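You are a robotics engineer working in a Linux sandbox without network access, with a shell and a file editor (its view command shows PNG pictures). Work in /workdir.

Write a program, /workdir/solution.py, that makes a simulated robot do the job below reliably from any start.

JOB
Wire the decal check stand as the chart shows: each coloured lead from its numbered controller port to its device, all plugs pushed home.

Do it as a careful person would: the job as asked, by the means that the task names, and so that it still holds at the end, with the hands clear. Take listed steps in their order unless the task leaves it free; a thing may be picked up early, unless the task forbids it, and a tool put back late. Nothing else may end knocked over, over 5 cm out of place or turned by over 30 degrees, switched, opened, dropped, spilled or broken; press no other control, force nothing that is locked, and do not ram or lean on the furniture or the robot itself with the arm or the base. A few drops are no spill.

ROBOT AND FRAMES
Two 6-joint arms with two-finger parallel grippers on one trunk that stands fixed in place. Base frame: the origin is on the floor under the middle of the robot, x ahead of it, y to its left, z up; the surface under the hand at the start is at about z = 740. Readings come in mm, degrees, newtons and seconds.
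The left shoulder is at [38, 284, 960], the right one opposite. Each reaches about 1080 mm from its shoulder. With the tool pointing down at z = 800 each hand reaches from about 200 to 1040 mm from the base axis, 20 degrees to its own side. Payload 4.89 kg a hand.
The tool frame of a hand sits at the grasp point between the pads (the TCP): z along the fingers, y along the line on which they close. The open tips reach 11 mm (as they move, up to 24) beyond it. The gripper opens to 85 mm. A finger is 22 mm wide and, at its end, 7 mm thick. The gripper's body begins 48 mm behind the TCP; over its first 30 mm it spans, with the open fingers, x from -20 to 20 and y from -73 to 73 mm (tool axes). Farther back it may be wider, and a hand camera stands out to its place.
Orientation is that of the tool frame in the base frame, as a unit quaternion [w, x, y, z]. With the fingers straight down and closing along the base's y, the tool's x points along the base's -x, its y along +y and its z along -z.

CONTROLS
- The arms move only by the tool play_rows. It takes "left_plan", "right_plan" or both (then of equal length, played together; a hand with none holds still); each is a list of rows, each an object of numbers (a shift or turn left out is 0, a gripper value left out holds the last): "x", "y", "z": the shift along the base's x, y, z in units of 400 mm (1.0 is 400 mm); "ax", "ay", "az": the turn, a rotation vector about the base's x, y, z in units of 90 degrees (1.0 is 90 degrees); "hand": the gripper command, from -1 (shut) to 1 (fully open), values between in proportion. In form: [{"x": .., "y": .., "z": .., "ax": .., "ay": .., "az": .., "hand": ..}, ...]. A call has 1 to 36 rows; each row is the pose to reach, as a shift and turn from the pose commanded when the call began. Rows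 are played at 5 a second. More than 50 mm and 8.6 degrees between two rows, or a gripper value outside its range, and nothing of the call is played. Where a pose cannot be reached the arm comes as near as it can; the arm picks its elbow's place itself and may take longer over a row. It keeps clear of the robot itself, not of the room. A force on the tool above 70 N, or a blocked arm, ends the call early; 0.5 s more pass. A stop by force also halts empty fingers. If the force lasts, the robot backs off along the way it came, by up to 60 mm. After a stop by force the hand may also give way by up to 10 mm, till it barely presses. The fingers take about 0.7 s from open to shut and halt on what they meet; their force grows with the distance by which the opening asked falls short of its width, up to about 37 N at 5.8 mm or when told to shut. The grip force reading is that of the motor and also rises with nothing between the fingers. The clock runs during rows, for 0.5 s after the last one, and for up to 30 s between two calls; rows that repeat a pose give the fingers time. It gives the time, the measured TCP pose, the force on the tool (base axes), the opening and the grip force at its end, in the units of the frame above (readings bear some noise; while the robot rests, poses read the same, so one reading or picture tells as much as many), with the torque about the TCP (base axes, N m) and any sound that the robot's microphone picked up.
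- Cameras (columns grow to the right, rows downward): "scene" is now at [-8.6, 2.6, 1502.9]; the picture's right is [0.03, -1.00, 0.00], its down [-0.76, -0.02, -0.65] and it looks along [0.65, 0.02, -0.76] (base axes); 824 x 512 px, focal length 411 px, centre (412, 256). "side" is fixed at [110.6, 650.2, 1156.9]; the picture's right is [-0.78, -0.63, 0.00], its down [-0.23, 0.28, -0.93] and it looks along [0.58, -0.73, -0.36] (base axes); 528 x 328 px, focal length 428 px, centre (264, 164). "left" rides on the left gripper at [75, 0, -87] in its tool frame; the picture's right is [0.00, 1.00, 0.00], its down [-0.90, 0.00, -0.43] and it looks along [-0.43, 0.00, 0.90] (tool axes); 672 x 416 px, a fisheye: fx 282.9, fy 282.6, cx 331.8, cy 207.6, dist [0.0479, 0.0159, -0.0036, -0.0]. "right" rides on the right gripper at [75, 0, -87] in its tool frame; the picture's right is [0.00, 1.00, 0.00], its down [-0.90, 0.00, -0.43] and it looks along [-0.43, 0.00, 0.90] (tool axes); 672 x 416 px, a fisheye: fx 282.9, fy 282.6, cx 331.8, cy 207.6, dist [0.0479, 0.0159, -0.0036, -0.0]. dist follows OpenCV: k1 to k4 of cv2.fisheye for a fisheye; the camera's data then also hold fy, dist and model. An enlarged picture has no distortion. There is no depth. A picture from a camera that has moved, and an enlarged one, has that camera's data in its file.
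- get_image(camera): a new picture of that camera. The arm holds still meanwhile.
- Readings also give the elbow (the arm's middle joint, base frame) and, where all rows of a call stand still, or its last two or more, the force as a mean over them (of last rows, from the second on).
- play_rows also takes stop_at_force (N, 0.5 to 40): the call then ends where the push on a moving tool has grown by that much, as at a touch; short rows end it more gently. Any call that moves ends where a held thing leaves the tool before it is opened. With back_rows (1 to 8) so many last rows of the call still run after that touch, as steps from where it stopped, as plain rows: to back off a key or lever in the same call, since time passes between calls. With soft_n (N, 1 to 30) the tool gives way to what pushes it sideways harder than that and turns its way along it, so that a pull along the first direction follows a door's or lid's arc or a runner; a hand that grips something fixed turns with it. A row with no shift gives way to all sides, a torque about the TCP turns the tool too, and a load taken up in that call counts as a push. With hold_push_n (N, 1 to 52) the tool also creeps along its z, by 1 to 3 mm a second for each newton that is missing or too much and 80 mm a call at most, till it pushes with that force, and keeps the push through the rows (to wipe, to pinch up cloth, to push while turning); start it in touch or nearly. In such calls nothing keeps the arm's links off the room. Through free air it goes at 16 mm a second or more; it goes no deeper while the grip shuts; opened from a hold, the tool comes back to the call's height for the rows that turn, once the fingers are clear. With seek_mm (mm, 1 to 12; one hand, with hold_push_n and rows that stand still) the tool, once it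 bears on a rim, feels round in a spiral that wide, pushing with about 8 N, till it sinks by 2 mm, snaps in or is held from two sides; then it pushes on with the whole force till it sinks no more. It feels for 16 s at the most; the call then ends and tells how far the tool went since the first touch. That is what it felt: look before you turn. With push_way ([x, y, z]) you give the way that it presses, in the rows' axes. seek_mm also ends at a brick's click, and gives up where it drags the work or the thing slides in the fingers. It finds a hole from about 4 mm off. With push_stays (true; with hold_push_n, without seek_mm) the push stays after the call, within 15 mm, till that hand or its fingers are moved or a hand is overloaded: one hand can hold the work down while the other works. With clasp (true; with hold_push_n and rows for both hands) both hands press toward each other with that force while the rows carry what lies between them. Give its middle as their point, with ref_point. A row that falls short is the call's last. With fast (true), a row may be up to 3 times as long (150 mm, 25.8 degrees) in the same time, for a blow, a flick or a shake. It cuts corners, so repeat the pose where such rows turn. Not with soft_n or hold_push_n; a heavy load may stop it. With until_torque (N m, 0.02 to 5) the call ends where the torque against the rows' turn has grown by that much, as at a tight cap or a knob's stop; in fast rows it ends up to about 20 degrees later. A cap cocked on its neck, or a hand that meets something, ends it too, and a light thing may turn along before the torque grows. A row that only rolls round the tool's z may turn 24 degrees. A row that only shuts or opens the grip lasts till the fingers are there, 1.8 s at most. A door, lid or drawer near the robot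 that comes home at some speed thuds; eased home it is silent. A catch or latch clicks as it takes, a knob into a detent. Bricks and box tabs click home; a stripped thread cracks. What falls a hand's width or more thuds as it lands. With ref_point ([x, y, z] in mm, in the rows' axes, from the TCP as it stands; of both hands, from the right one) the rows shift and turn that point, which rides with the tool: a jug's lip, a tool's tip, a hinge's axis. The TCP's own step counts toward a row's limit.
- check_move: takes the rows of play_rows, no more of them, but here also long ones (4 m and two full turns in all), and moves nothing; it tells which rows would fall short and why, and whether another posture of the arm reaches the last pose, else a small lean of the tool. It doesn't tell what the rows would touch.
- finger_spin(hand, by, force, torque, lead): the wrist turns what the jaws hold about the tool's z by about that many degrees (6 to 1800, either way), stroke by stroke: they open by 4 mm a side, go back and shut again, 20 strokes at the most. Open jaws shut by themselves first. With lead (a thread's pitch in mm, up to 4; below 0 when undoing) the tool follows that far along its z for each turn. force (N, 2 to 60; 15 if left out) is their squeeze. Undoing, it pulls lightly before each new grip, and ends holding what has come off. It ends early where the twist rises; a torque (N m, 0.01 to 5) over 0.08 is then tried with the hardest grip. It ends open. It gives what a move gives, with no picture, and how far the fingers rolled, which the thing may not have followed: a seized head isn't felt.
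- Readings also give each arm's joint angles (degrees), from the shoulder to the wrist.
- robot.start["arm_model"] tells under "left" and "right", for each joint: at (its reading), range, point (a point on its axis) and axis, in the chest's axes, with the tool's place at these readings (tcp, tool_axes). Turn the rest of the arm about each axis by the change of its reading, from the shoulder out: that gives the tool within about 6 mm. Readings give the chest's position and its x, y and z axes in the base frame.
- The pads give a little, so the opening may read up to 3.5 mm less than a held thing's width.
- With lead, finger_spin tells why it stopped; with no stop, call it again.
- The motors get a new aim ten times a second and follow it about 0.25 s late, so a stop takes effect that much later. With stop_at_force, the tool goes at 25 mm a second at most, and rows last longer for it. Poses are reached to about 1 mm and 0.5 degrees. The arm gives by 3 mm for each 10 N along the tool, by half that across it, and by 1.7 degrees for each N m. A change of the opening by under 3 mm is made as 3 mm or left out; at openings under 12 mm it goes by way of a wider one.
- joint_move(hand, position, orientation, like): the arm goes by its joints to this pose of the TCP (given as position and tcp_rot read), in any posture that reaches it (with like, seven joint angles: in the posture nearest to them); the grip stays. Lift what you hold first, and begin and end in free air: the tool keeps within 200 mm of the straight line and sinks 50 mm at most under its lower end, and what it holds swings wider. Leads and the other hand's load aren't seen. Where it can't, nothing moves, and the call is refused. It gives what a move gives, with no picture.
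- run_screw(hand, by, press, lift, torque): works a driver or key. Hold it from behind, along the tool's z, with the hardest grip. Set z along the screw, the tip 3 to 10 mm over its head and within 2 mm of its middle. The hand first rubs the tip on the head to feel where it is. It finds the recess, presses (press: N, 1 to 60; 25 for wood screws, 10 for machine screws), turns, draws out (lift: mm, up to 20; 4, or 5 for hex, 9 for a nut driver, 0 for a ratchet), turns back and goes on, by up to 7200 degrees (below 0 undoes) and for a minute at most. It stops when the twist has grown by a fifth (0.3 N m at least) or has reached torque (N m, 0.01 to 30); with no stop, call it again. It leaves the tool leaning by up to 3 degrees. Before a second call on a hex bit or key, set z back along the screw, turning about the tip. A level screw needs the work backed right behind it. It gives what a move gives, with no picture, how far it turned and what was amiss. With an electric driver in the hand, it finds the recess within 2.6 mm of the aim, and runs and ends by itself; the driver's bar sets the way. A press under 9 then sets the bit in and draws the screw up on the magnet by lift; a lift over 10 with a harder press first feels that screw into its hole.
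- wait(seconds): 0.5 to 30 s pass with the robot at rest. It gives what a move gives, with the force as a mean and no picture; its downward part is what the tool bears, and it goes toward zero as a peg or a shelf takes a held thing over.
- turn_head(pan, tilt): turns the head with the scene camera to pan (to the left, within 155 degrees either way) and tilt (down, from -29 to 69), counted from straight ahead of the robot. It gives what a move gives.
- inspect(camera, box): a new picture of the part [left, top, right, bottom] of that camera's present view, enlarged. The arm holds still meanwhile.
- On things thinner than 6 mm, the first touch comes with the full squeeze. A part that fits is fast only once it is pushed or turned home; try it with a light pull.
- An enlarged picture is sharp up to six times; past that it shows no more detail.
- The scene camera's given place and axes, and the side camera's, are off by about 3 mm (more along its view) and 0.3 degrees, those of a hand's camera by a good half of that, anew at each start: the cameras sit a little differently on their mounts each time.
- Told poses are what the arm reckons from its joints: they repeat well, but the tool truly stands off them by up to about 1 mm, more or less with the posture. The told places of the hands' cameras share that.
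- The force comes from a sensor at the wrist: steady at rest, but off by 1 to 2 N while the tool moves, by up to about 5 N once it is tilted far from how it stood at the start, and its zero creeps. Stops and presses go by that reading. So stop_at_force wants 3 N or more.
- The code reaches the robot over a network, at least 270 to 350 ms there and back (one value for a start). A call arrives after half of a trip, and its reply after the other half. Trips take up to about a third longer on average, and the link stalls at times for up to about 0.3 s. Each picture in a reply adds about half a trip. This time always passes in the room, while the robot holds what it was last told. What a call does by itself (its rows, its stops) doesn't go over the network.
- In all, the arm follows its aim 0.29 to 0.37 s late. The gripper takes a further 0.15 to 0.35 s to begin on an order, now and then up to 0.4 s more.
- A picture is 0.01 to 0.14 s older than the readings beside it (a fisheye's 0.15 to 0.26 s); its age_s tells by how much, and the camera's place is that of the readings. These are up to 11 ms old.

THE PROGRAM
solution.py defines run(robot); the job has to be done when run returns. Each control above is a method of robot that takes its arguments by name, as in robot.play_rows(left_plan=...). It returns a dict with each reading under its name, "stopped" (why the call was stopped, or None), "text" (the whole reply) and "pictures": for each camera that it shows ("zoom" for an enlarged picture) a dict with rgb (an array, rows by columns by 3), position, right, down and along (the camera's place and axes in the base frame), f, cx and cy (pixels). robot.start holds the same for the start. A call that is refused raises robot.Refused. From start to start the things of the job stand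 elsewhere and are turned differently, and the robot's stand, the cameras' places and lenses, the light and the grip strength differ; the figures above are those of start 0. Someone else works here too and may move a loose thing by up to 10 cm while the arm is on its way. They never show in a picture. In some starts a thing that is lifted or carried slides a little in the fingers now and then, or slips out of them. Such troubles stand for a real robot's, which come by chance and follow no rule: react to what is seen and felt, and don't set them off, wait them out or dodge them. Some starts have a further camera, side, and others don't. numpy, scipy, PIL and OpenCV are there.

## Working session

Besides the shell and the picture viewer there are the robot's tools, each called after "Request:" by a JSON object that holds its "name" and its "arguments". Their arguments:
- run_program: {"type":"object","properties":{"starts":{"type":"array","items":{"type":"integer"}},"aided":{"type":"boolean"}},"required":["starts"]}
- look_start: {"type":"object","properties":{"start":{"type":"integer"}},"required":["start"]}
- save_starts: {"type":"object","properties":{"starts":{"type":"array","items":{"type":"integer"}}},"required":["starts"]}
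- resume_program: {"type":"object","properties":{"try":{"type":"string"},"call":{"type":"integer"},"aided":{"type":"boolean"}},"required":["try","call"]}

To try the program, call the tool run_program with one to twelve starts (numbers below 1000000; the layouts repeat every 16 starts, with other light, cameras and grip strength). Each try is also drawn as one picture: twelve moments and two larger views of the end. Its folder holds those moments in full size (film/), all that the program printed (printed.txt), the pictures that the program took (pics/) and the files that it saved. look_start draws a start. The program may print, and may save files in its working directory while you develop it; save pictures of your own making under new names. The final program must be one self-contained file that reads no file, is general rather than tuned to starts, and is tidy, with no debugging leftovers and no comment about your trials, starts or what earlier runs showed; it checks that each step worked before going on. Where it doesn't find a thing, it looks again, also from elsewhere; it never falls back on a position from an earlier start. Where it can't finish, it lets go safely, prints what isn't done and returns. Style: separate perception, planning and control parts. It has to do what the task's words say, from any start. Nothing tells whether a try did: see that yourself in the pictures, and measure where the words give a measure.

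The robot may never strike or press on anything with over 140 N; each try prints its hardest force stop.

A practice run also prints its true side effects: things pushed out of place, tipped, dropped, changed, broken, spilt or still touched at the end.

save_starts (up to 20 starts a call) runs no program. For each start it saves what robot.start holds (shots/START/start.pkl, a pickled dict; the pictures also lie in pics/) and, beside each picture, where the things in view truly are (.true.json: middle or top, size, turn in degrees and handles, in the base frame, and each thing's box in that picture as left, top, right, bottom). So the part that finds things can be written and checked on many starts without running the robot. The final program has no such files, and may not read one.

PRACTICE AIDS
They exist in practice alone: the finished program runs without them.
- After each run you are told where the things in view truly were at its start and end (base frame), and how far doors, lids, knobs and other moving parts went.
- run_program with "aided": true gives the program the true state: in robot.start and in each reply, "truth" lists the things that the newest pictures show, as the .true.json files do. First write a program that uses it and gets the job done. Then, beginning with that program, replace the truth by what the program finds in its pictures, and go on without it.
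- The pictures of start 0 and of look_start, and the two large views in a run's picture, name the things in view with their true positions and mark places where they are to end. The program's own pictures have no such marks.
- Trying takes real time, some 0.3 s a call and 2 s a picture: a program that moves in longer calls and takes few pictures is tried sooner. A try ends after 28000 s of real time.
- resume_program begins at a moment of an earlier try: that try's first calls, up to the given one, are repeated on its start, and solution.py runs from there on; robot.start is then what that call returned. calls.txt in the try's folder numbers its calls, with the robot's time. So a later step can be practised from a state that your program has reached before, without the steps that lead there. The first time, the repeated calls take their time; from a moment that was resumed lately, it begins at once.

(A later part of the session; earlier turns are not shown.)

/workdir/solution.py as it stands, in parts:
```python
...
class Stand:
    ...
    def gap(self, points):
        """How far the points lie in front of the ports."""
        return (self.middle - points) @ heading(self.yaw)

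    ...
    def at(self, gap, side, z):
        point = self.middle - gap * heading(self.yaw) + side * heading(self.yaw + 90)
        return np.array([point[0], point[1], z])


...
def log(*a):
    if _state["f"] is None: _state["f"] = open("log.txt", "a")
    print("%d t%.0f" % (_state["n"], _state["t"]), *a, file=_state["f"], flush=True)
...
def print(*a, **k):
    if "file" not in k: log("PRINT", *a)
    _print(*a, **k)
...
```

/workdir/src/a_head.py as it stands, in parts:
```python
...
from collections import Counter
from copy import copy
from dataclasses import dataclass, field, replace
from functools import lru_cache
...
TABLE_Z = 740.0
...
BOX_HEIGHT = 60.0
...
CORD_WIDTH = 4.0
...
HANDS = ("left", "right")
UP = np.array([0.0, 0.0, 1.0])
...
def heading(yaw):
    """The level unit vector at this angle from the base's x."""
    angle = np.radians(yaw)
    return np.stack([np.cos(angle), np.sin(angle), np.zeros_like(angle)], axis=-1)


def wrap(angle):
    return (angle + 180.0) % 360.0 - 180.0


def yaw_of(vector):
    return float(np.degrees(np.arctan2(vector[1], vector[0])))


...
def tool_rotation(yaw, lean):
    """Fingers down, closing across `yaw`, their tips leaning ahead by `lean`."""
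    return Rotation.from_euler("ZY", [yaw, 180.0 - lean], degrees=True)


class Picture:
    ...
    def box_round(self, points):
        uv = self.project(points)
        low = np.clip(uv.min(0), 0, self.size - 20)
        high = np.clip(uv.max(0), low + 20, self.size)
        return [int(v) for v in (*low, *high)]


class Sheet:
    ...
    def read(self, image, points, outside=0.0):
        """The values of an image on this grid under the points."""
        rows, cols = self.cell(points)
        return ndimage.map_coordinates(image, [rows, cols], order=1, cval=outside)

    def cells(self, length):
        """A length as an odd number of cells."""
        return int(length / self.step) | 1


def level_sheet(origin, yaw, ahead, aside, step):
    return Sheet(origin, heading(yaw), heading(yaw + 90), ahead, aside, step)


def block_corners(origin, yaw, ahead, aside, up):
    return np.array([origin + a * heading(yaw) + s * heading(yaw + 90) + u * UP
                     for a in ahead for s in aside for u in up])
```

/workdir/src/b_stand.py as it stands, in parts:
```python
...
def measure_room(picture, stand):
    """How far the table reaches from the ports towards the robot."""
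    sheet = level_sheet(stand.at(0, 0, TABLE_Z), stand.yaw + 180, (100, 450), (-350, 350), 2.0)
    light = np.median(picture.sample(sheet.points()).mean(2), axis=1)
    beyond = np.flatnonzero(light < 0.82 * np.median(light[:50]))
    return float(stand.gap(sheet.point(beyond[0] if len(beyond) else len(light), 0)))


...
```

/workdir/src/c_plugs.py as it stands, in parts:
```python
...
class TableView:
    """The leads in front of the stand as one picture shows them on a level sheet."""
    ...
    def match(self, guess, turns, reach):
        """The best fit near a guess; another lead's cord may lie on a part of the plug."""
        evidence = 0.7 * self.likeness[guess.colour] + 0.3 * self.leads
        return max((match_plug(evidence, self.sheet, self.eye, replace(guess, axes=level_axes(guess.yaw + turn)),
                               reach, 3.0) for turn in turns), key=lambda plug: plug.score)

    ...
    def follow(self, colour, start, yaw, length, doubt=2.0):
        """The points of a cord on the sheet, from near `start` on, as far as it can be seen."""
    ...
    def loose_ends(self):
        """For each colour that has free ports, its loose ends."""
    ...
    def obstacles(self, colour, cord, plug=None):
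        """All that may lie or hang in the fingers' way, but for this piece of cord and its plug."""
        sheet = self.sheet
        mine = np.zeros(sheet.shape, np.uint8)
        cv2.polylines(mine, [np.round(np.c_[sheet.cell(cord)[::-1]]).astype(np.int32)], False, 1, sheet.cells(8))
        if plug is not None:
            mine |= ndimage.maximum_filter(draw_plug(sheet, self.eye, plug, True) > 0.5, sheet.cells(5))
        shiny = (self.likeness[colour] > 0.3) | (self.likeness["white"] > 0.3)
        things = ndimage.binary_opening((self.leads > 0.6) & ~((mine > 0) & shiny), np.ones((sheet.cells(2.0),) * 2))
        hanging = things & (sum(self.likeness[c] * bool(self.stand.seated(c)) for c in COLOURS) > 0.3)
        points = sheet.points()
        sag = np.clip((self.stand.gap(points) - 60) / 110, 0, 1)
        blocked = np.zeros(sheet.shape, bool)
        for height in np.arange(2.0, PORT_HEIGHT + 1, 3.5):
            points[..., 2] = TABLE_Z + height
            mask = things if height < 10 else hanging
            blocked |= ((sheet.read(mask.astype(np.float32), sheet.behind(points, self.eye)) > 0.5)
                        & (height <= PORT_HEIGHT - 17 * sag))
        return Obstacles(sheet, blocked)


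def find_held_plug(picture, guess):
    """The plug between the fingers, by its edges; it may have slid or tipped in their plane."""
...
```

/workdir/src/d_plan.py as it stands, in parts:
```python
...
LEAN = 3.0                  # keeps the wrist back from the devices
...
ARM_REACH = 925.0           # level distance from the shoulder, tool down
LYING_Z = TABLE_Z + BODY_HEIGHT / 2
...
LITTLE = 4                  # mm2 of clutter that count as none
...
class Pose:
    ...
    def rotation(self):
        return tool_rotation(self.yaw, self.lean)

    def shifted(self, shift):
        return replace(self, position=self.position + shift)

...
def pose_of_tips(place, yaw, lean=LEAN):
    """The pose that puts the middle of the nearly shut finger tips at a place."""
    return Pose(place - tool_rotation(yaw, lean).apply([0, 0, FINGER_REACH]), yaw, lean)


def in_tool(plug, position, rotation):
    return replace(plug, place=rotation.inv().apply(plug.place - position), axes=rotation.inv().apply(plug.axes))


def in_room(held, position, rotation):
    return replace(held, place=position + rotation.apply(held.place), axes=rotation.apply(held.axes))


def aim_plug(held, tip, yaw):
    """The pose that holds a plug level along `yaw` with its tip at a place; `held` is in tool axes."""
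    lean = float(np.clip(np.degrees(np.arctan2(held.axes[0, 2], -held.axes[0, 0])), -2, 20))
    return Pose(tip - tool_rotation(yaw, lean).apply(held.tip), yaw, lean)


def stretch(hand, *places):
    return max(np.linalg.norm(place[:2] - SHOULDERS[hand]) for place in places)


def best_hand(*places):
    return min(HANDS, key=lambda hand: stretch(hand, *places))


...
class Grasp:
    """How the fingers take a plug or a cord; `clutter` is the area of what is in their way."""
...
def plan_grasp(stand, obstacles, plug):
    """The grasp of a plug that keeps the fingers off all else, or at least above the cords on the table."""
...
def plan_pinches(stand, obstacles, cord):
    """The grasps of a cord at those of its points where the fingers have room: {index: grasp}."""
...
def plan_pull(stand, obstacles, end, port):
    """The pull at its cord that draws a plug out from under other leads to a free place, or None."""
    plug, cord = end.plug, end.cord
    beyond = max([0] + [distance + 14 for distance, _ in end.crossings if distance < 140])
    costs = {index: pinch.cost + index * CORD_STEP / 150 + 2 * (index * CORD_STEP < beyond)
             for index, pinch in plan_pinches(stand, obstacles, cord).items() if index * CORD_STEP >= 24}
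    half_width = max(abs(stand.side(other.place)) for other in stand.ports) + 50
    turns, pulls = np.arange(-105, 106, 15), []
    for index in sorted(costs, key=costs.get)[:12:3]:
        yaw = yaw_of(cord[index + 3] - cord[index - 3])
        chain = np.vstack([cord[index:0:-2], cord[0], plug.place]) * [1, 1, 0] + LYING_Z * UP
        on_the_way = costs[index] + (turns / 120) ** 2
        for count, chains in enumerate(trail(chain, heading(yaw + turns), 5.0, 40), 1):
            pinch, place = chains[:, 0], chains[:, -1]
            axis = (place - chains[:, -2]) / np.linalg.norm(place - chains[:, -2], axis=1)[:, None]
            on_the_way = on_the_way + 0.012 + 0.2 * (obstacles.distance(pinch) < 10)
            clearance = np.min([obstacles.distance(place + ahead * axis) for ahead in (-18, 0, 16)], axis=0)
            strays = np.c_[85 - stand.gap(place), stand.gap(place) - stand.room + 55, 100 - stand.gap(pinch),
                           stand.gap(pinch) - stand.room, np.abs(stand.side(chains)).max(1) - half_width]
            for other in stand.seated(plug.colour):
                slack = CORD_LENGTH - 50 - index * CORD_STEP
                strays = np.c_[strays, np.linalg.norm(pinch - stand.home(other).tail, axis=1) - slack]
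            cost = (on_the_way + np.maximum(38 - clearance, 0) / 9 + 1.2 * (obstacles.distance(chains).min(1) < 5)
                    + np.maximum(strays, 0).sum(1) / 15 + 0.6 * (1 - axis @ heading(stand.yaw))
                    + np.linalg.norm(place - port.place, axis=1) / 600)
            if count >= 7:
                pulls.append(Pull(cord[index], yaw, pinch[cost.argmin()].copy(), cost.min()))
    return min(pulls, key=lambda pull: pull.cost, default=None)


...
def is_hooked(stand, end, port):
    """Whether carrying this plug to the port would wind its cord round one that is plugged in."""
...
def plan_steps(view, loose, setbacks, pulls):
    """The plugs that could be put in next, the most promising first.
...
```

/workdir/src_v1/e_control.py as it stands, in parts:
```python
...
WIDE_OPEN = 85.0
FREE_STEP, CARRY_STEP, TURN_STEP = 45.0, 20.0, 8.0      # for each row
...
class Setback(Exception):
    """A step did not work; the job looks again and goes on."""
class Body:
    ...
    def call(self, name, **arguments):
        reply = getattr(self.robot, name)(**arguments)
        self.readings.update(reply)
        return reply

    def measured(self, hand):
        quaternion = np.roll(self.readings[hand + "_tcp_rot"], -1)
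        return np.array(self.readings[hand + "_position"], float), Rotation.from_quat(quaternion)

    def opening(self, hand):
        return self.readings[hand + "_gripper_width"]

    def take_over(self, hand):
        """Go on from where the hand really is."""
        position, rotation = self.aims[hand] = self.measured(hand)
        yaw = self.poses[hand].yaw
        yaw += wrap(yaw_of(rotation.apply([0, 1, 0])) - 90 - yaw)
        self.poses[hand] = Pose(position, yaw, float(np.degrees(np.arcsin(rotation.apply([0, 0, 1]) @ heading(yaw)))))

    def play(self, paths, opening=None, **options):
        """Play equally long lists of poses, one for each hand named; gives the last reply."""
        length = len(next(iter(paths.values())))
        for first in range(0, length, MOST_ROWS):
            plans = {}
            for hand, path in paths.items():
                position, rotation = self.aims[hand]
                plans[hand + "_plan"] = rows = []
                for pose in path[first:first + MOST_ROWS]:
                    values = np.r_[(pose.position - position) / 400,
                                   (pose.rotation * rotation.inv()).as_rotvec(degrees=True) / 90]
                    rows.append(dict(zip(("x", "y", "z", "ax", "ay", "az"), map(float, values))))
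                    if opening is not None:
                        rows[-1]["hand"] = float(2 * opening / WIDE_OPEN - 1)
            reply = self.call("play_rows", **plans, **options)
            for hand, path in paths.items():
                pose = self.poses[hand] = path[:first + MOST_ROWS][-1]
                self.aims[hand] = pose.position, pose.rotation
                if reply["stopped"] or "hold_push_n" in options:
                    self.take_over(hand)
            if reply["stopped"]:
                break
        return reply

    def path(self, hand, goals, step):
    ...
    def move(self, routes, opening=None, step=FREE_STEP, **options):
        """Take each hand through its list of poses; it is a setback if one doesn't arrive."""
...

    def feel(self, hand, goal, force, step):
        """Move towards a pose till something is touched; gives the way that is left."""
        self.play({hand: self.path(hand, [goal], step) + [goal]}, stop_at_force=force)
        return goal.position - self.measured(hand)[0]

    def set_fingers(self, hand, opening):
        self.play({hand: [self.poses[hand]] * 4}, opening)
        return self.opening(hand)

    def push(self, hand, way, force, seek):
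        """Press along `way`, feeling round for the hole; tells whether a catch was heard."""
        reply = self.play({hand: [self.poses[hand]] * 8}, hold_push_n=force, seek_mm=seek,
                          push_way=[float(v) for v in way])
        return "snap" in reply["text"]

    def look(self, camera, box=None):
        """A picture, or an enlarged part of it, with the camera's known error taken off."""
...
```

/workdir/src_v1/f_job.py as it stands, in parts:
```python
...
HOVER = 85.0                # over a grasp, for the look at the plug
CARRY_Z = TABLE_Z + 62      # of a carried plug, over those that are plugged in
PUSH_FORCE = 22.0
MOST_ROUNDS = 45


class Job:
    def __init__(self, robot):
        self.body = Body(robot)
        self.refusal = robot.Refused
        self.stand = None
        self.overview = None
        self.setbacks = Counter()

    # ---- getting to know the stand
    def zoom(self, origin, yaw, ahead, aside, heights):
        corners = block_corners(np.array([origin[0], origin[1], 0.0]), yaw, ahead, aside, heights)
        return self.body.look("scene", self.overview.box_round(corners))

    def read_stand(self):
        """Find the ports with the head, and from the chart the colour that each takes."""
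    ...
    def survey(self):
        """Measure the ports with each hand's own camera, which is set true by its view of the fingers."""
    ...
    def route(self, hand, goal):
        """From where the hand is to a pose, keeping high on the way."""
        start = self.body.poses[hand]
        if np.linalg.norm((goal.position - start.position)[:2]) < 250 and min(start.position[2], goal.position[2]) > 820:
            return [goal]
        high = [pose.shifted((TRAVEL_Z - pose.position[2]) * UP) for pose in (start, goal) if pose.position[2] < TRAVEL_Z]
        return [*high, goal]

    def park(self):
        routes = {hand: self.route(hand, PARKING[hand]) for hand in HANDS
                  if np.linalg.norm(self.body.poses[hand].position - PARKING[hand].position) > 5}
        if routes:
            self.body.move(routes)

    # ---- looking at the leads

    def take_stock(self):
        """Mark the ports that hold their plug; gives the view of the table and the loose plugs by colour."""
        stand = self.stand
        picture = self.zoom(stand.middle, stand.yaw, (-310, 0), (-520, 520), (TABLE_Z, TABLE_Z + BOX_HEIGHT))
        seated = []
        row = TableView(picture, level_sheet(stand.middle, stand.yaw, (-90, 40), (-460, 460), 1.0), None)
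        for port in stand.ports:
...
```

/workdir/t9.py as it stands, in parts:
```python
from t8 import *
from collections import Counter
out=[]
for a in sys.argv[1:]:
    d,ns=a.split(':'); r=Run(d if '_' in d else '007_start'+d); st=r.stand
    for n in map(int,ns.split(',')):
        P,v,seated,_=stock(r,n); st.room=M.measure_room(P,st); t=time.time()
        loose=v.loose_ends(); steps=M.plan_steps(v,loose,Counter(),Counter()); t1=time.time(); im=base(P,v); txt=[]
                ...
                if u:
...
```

View /workdir/v/a.png

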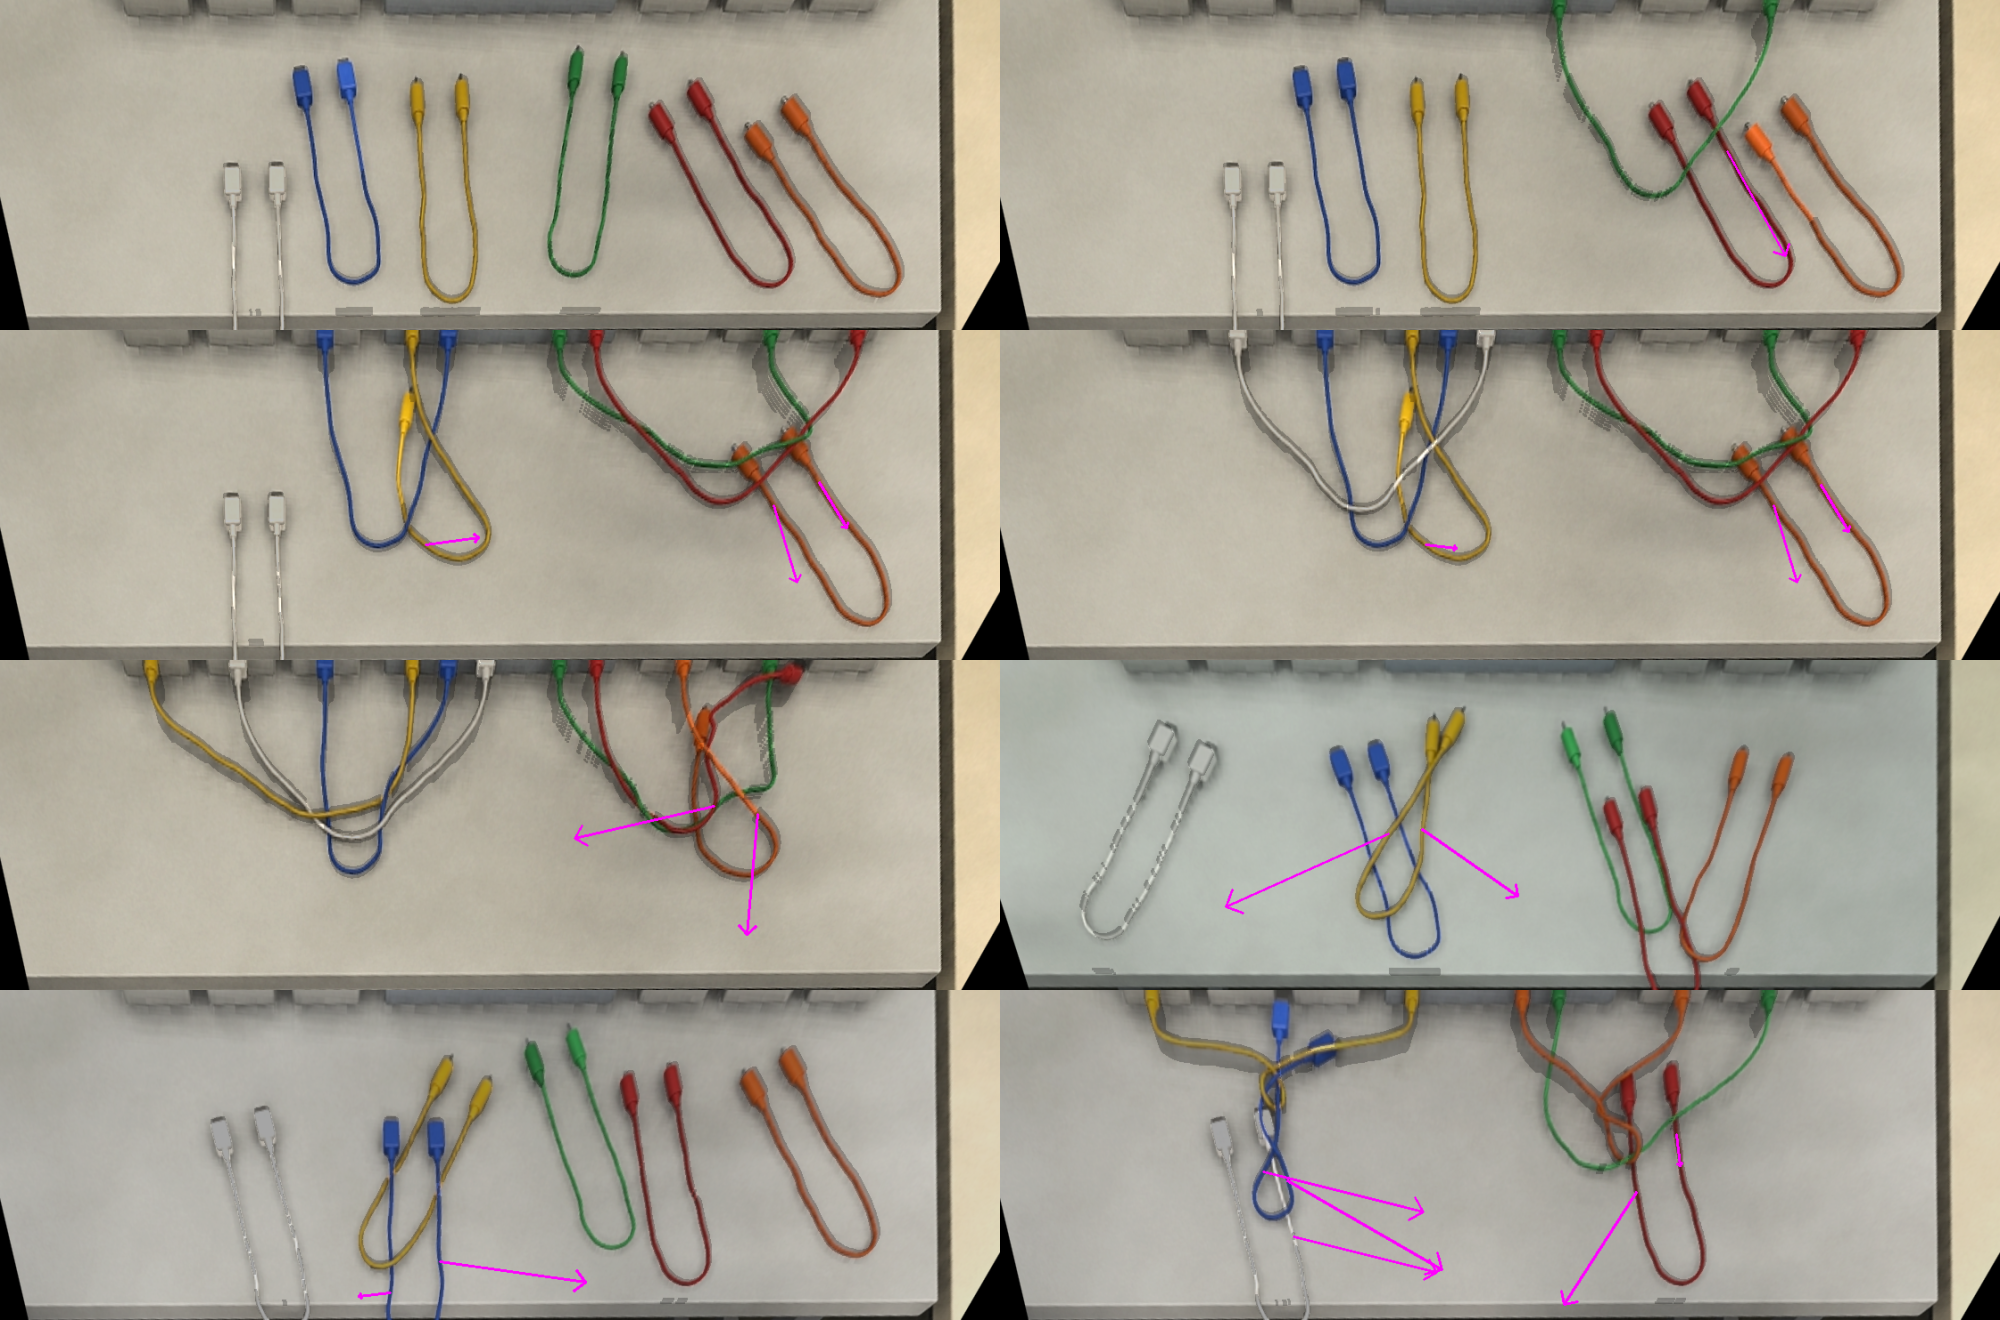

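```bash
cd /workdir && python3 - <<'E'
c=open('src/c_plugs.py').read()
c=c.replace('''        shiny = (self.likeness[colour] > 0.3) | (self.likeness["white"] > 0.3)
        things = ndimage.binary_opening((self.leads > 0.6) & ~((mine > 0) & shiny), np.ones((sheet.cells(2.0),) * 2))
''','''        alike = (self.likeness[colour] > 0.2) | (self.likeness["white"] > 0.2)
        things = ndimage.binary_opening((self.leads > 0.4) & ~((mine > 0) & alike),
                                        np.ones((int(2 / sheet.step),) * 2))
''')
open('src/c_plugs.py','w').write(c)
d=open('src/d_plan.py').read()
d=d.replace('''+ np.linalg.norm(place - port.place, axis=1) / 600)
''','''+ np.linalg.norm(place - port.place, axis=1) / 600 + max(beyond + 60 - 5 * count, 0) / 25)
''')
open('src/d_plan.py','w').write(d)
e=open('src/e_control.py').read()
e=e.replace('''        reply = getattr(self.robot, name)(**arguments)
''','''        try:
            reply = getattr(self.robot, name)(**arguments)
        except self.robot.Refused as refusal:
            raise Setback(f"{name} was refused ({refusal})") from refusal
''')
e=e.replace("float(2 * opening / WIDE_OPEN - 1)","float(min(2 * opening / WIDE_OPEN - 1, 1))")
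e=e.replace('''    def push(self, hand, way, force, seek):
        """Press along `way`, feeling round for the hole; tells whether a catch was heard."""
        reply = self.play({hand: [self.poses[hand]] * 8}, hold_push_n=force, seek_mm=seek,
                          push_way=[float(v) for v in way])
        return "snap" in reply["text"]
''','''    def push(self, hand, way, force, **options):
        """Press along `way`; tells whether a catch was heard."""
        reply = self.play({hand: [self.poses[hand]] * 10}, hold_push_n=force, push_way=list(map(float, way)), **options)
        return any(sound in reply["text"] for sound in ("snap", "click"))
''')
e=e.replace('''    def take_over(''','''    def holds(self, hand, width):
        return abs(self.opening(hand) - width) < 1.3

    def take_over(''')
open('src/e_control.py','w').write(e)
f=open('src/f_job.py').read()
f=f[:f.index('    # ---- looking at the leads')]+'''    def hover(self, hand, place, yaw):
        """Hold the open hand over a place and take a picture."""
        yaw = self.stand.yaw + wrap(yaw - self.stand.yaw)
        self.body.move({hand: self.route(hand, pose_of_tips(place + HOVER * UP, yaw))}, WIDE_OPEN)
        return self.body.look(hand)

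    # ---- looking at the leads

    def view_table(self, camera):
        """The table before the stand as the head sees it, or one half of it as a hand does."""
        stand, body = self.stand, self.body
        self.park()
        if camera == "scene":
            picture = self.zoom(stand.middle, stand.yaw, (-320, 0), (-520, 520), (TABLE_Z, TABLE_Z + BOX_HEIGHT))
        else:
            side = 200 if camera == "left" else -200
            body.move({camera: [Pose(stand.at(40, side, TABLE_Z + 330), stand.yaw, 0.0)]}, WIDE_OPEN)
            corners = block_corners(stand.at(0, side, TABLE_Z), stand.yaw, (-330, 0), (-290, 290), (0,))
            picture = body.look(camera, body.look(camera).box_round(corners))
        stand.room = stand.room or measure_room(picture, stand)
        sheet = level_sheet(stand.at(0, 0, LYING_Z), stand.yaw, (-stand.room - 20, 10), (-560, 560), 1.0)
        return picture, TableView(picture, sheet, stand)

    def next_step(self):
        """Look the table over, from elsewhere if need be; gives the view and the best step, or None."""
        stand = self.stand
        for camera in ("scene", *HANDS):
            picture, view = self.view_table(camera)
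            if camera == "scene":
                row = TableView(picture, level_sheet(stand.middle, stand.yaw, (-90, 40), (-460, 460), 1.0), stand, -50)
                doubtful = [port for port in stand.ports
                            if port.done and row.match(stand.home(port), (0,), (8, 4)).score < 0.15]
                if not all([self.check_port(port) for port in doubtful]):
                    picture, view = self.view_table(camera)
            steps = plan_steps(view, view.loose_ends(), self.setbacks, self.pulls)
            if steps:
                return view, steps[0]
        return None

    def close_look(self, hand, plug):
        """Find a plug again from right above it; gives it with its grasp."""
        for _ in range(3):
            sheet = level_sheet(plug.place, plug.yaw, (-100, 60), (-80, 80), 0.5)
            view = TableView(self.hover(hand, plug.place, plug.yaw), sheet, self.stand)
            plugs = [p for p in view.plugs(plug.colour, plug.kind) if p.score > 0.25]
            if not plugs:
                raise Setback(f"the {plug.colour} plug is not where it was")
            seen = min(plugs, key=lambda p: np.linalg.norm(p.place - plug.place) - 40 * p.score)
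            log("close", seen.place - plug.place, round(wrap(seen.yaw - plug.yaw)), round(seen.score, 2))
            if np.linalg.norm(seen.place - plug.place) < 15 and abs(wrap(seen.yaw - plug.yaw)) < 20:
                return seen, plan_grasp(self.stand, view.obstacles(seen.colour, view.cord(seen, 60), seen), seen)
            plug = seen
        raise Setback(f"the {plug.colour} plug doesn't lie still")

    def look_at_grip(self, hand, held):
        """The held plug as it now sits between the fingers (tool axes)."""
        if not self.body.holds(hand, held.kind.width):
            raise Setback(f"the {held.colour} plug has left the fingers")
        picture = self.body.look(hand, self.body.grip_boxes[hand])
        frame = self.body.measured(hand)
        seen = in_tool(find_held_plug(picture, in_room(held, *frame)), *frame)
        log("held", seen.place - held.place, round(seen.score, 2),
            round(float(np.degrees(np.arcsin(seen.axes[0] @ held.axes[2]))), 1))
        return seen

    def check_port(self, port):
        """Look at a port from close by, and press its plug home if that stands out; tells whether one is in."""
        stand, hand = self.stand, best_hand(port.place)
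        home = stand.home(port, hand)
        picture = self.hover(hand, home.tail, stand.yaw)
        view = TableView(picture, level_sheet(home.place, stand.yaw, (-70, 40), (-60, 60), 0.5), stand, -20)
        seen = view.match(home, (0,), (12, 3))
        stands_out = (home.place - seen.place) @ heading(stand.yaw)
        log("check", port.colour, port.name, round(seen.score, 2), round(stands_out, 1))
        port.done = seen.score > 0.2
        if port.done and stands_out > 2.2:
            pose = pose_of_tips(home.place - (stands_out + 3) * heading(stand.yaw) - 4 * UP, stand.yaw)
            self.grip(hand, Grasp(pose, port.kind.width + 9, 0, 0), (port.kind.width - 1.3, port.kind.width + 1.3))
            self.body.push(hand, heading(stand.yaw), LAST_PUSH)
            self.let_go(hand)
        return port.done

    # ---- handling plugs and cords

    def grip(self, hand, grasp, widths):
        """Go down on a thing and shut the fingers; they have to stop between the two widths."""
        body = self.body
        pose = replace(grasp.pose, yaw=body.poses[hand].yaw + wrap(grasp.pose.yaw - body.poses[hand].yaw))
        body.move({hand: [pose.shifted(60 * UP), pose.shifted(36 * UP)]}, grasp.opening, step=12)
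        left = body.feel(hand, pose, 4, 4)
        log("down", left)
        if left[2] < -3:
            raise Setback("something lies in the fingers' way")
        width = body.set_fingers(hand, 0)
        log("width", width)
        if not widths[0] < width < widths[1]:
            raise Setback(f"the fingers stopped at {width} mm, which is not what they were to take")

    def let_go(self, hand):
        body = self.body
        body.set_fingers(hand, body.opening(hand) + 10)
        body.move({hand: [body.poses[hand].shifted(45 * UP - 4 * heading(self.stand.yaw))]}, step=15)

    def put_back(self, hand, pose):
        """Set a plug that is still held down where it was taken."""
        body, stand = self.body, self.stand
        if body.opening(hand) > 6:
            back = body.poses[hand].shifted(-max(50 - stand.gap(body.poses[hand].position), 0) * heading(stand.yaw))
            high = [p.shifted((pose.position[2] + LIFT - p.position[2]) * UP) for p in (back, pose)]
            body.move({hand: [back]}, step=5)
            body.move({hand: high}, step=CARRY_STEP, stop_at_force=12)
            body.feel(hand, pose, 4, 4)

    def carry(self, hand, held, port):
        """Bring a plug before its port, over the other plugs and clear of the stand; a snag stops it."""
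        body, stand, way = self.body, self.stand, heading(self.stand.yaw)
        start = body.poses[hand]
        lifted = start.shifted(LIFT * UP - max(55 - stand.gap(start.position), 0) * way)
        goal = aim_plug(held, port.seen_by[hand] - 8 * way, stand.yaw)
        above = goal.shifted((lifted.position[2] - goal.position[2]) * UP - 8 * way)
        body.move({hand: [lifted, above, goal]}, step=CARRY_STEP, stop_at_force=min(6 + 2 * self.setbacks[port], 14))

    def insert(self, hand, held, port):
        """Push a plug home: it has to snap in or be seen all the way in."""
        body, way = self.body, heading(self.stand.yaw)
        for seek in (4, 7):
            seen = self.look_at_grip(hand, held)
            aim = aim_plug(seen, port.seen_by[hand] - 2.5 * way, self.stand.yaw)
            if abs(aim.rotation.apply(seen.axes[0])[2]) > 0.15:
                raise Setback(f"the {held.colour} plug has tipped in the fingers")
            body.move({hand: [aim]}, step=5)
            for force, options in ((FIRST_PUSH, {"seek_mm": seek}), (LAST_PUSH, {})):
                heard = body.push(hand, way, force, **options)
                held = self.look_at_grip(hand, seen)
                depth = (in_room(held, *body.measured(hand)).tip - port.seen_by[hand]) @ way
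                log("push", heard, round(depth - held.kind.nose, 1))
                if depth > held.kind.nose - (2.5 if heard else 1.2):
                    return
                if depth < 2:
                    break
            body.move({hand: [body.poses[hand].shifted(-(max(depth, 0) + 6) * way), aim.shifted(-5 * way)]}, step=5)
        raise Setback(f"the {held.colour} plug didn't go into {port.name}")

    def plug_in(self, hand, plug, grasp, port):
        body = self.body
        self.grip(hand, grasp, (plug.kind.width - 1.3, plug.kind.width + 1.3))
        taken_at = body.poses[hand]
        held = in_tool(plug, *body.measured(hand))
        held = replace(held, place=held.place * [1, 0, 1], axes=tool_rotation(0, LEAN).as_matrix())
        try:
            self.carry(hand, held, port)
            self.insert(hand, held, port)
        except Setback:
            self.put_back(hand, taken_at)
            raise
        port.done = True
        self.let_go(hand)

    def pull_clear(self, colour, pull):
        """Pinch a cord and draw its plug along the table."""
        body, stand, hand = self.body, self.stand, best_hand(pull.start, pull.goal)
        start = np.array([*pull.start[:2], TABLE_Z + CORD_WIDTH / 2])
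        picture = self.hover(hand, start, stand.yaw + wrap(2 * (pull.yaw - stand.yaw)) / 2)
        view = TableView(picture, level_sheet(start, pull.yaw, (-80, 80), (-70, 70), 0.5), stand)
        cord = view.follow(colour, start - 24 * heading(pull.yaw), pull.yaw, 60, doubt=10)
        pinches = plan_pinches(stand, view.obstacles(colour, cord), cord)
        if not pinches:
            raise Setback(f"the {colour} cord is not where it was")
        pinch = min(pinches.values(), key=lambda p: p.cost + np.linalg.norm((p.pose.position - start)[:2]) / 30)
        log("pinch", pinch.pose.position - start, pinch.clutter, round(pinch.cost, 1))
        self.grip(hand, pinch, (1.0, CORD_WIDTH + 2.5))
        pose = body.poses[hand]
        shift = (pull.goal - pull.start) * [1, 1, 0]
        goal = replace(pose.shifted(shift), yaw=pose.yaw + wrap(yaw_of(shift) - pull.yaw) / 2)
        left = body.feel(hand, [pose.shifted(12 * UP), goal.shifted(12 * UP)], 5, CARRY_STEP)
        log("pulled", left, body.opening(hand))
        pose = body.poses[hand]
        body.feel(hand, pose.shifted((goal.position[2] + 3 - pose.position[2]) * UP), 4, 4)
        self.let_go(hand)

    def take_step(self, view, step):
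        """Plug a loose end in, or first draw it clear if other things are in the way."""
        end, port = step.end, step.port
        hand = best_hand(end.plug.place, port.place)
        too_far = stretch(hand, end.plug.place) > ARM_REACH
        pull = plan_pull(self.stand, view.obstacles(end.plug.colour, end.cord, end.plug), end, port)
        may_pull = pull is not None and (too_far or (self.pulls[port] + self.setbacks[port]) % 4 < 3)
        balked = self.setbacks[port] > self.pulls[port] + 1
        if not (may_pull and (too_far or balked or is_hooked(self.stand, end, port))):
            plug, grasp = self.close_look(hand, end.plug)
            log("grasp", grasp.clutter, round(grasp.cost, 2))
            if grasp.clutter <= LITTLE or not may_pull:
                return self.plug_in(hand, plug, grasp, port)
        log("PULL", pull.start, round(pull.yaw), pull.goal - pull.start, round(pull.cost, 1))
        self.pulls[port] += 1
        self.pull_clear(end.plug.colour, pull)

    # ---- the whole job

    def get_clear(self):
        """After a setback: let go of all that is held, and raise the hands."""
        for hand in HANDS:
            self.body.take_over(hand)
            if self.body.poses[hand].position[2] < TABLE_Z + HOVER:
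                with suppress(Setback):
                    self.let_go(hand)

    def wire(self):
        """Plug in one loose end after the other, till a last look at every port finds nothing amiss."""
        ports = sorted(self.stand.ports, key=lambda port: self.stand.side(port.place))
        for _ in range(MOST_ROUNDS):
            step = None
            try:
                if all(port.done for port in ports) and all([self.check_port(port) for port in ports]):
                    return
                found = self.next_step()
                if found is None:
                    return
                view, step = found
                log("STEP", step.end.plug.colour, step.port.name, step.end.plug.place, round(step.end.plug.yaw),
                    round(step.end.plug.score, 2), round(step.cost, 1))
                self.take_step(view, step)
            except Setback as trouble:
                print(f"Trying again: {trouble}.")
                if step is not None:
                    self.setbacks[step.port] += 1
                self.get_clear()

    def work(self):
        try:
            self.park()
            self.stand = self.read_stand()
            if self.stand is None or not self.survey():
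                raise Setback("the stand's ports or its chart could not be made out")
            log("stand", self.stand.middle, round(self.stand.yaw, 2))
            self.wire()
            missing = [f"{port.colour} at {port.name}" for port in self.stand.ports if not port.done]
            print("Not done: " + ", ".join(missing) + "." if missing else "All leads are plugged in.")
        except Setback as trouble:
            print(f"No lead is plugged in: {trouble}.")
        with suppress(Setback):
            self.park()


def run(robot):
    Job(robot).work()
'''
f=f.replace('''CARRY_Z = TABLE_Z + 62      # of a carried plug, over those that are plugged in
PUSH_FORCE = 22.0
MOST_ROUNDS = 45
''','''LIFT = 55.0                 # takes a carried plug over those that are plugged in
FIRST_PUSH, LAST_PUSH = 22.0, 28.0
MOST_ROUNDS = 36
''')
f=f.replace("        self.refusal = robot.Refused\n","")
f=f.replace("        self.setbacks = Counter()\n","        self.setbacks, self.pulls = Counter(), Counter()     # for each port\n")
f=f.replace("body.feel(hand, pose, 4, 4)","body.feel(hand, [pose], 4, 4)").replace("body.feel(hand, pose.shifted((goal.position[2] + 3 - pose.position[2]) * UP), 4, 4)","body.feel(hand, [pose.shifted((goal.position[2] + 3 - pose.position[2]) * UP)], 4, 4)")
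open('src/f_job.py','w').write(f)
e=open('src/e_control.py').read()
e=e.replace('''    def feel(self, hand, goal, force, step):
        """Move towards a pose till something is touched; gives the way that is left."""
        self.play({hand: self.path(hand, [goal], step) + [goal]}, stop_at_force=force)
        return goal.position - self.measured(hand)[0]
''','''    def feel(self, hand, goals, force, step):
        """Move through poses till something holds the hand back; gives the way that is left."""
        self.play({hand: self.path(hand, goals, step) + goals[-1:]}, stop_at_force=force)
        return goals[-1].position - self.measured(hand)[0]
''')
open('src/e_control.py','w').write(e)
a=open('src/a_head.py').read()
a=a.replace("from copy import copy\n","from contextlib import suppress\nfrom copy import copy\n")
open('src/a_head.py','w').write(a)
E
sed -n '/def park/,/def hover/p' src/f_job.py; python3 t9.py 2:113,213 0:15 13:15,99; python3 mk.py; python3 -m pyflakes solution.py 2>&1 | head; grep -n "heard" runs/007_start2/log.txt | cut -c1-330 | head -3
```

```text
    def park(self):
        routes = {hand: self.route(hand, PARKING[hand]) for hand in HANDS
                  if np.linalg.norm(self.body.poses[hand].position - PARKING[hand].position) > 5}
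        if routes:
            self.body.move(routes)

    def hover(self, hand, place, yaw):
2 113 1.9 0.9 y104>383 -1.3 H c377 p8.4 | w249>19 1.3 | w298>289 1.5 | o-275>-19 2.1 H c509 p1.2 | o-330>-194 4.5 c619 p0.8
2 213 1.1 0.6 o-225>-19 -1.8 c1042 p5.2 | r-320>-384 -1.5 H c473 p18.1
0 15 4.2 1.2 g-79>-59 1.8 | g-127>-288 1.9 | w334>19 2.6 | o-266>-19 3.3 | y52>384 3.5 c104 p6.0 | r-126>-99 3.7 c31 p5.3 | r-166>-382 4.0 c172 p10.9 | w378>289 5.3 | b135>59 5.8 | b177>194 5.8 | o-315>-194 6.3 | y75>99 6.3 c255 p1.8
13 15 4.2 0.6 g-85>-288 1.8 | r-145>-99 1.9 | r-193>-382 2.0 | o-284>-19 2.5 | w262>19 2.6 | g-38>-59 2.7 | b71>59 2.8 c20 p2.3 | b121>193 3.1 c81 p7.0 | w310>288 3.5 | y65>382 3.8 | o-327>-193 5.3 | y21>99 6.7
13 99 2.1 1.4 b246>59 0.7 H p8.3 | r-192>-382 0.9 H p1.1 | r-142>-99 1.4 c399 p1.8 | b199>193 4.2 c1285 p7.5 | w310>288 5.3 | w261>19 7.5 c746 p2.3
python3.13: No module named pyflakes
30:24 t46   . 8 ([867.6, -230.0, 788.6], [-2.4, 0.1, 0.3], 13.9) the right tool went since the first touch: [11.3, 0.0, 1.1] heard: snap stopped in row 8 (right hand): it sank and bears again, or is held from two sides; the commanded pose is now the measured one
60:38 t79   . 8 ([867.1, -460.0, 788.7], [-2.4, -1.4, 0.6], 13.9) the right tool went since the first touch: [12.1, 0.0, 1.8] heard: snap stopped in row 8 (right hand): it sank and bears again, or is held from two sides; the commanded pose is now the measured one
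90:52 t117   . 8 ([866.3, 25.1, 788.6], [-2.1, -0.4, 2.3], 18.0) the left tool went since the first touch: [8.6, 0.7, 1.6] heard: snap stopped in row 8 (left hand): it sank and bears again, or is held from two sides; the commanded pose is now the measured one
```

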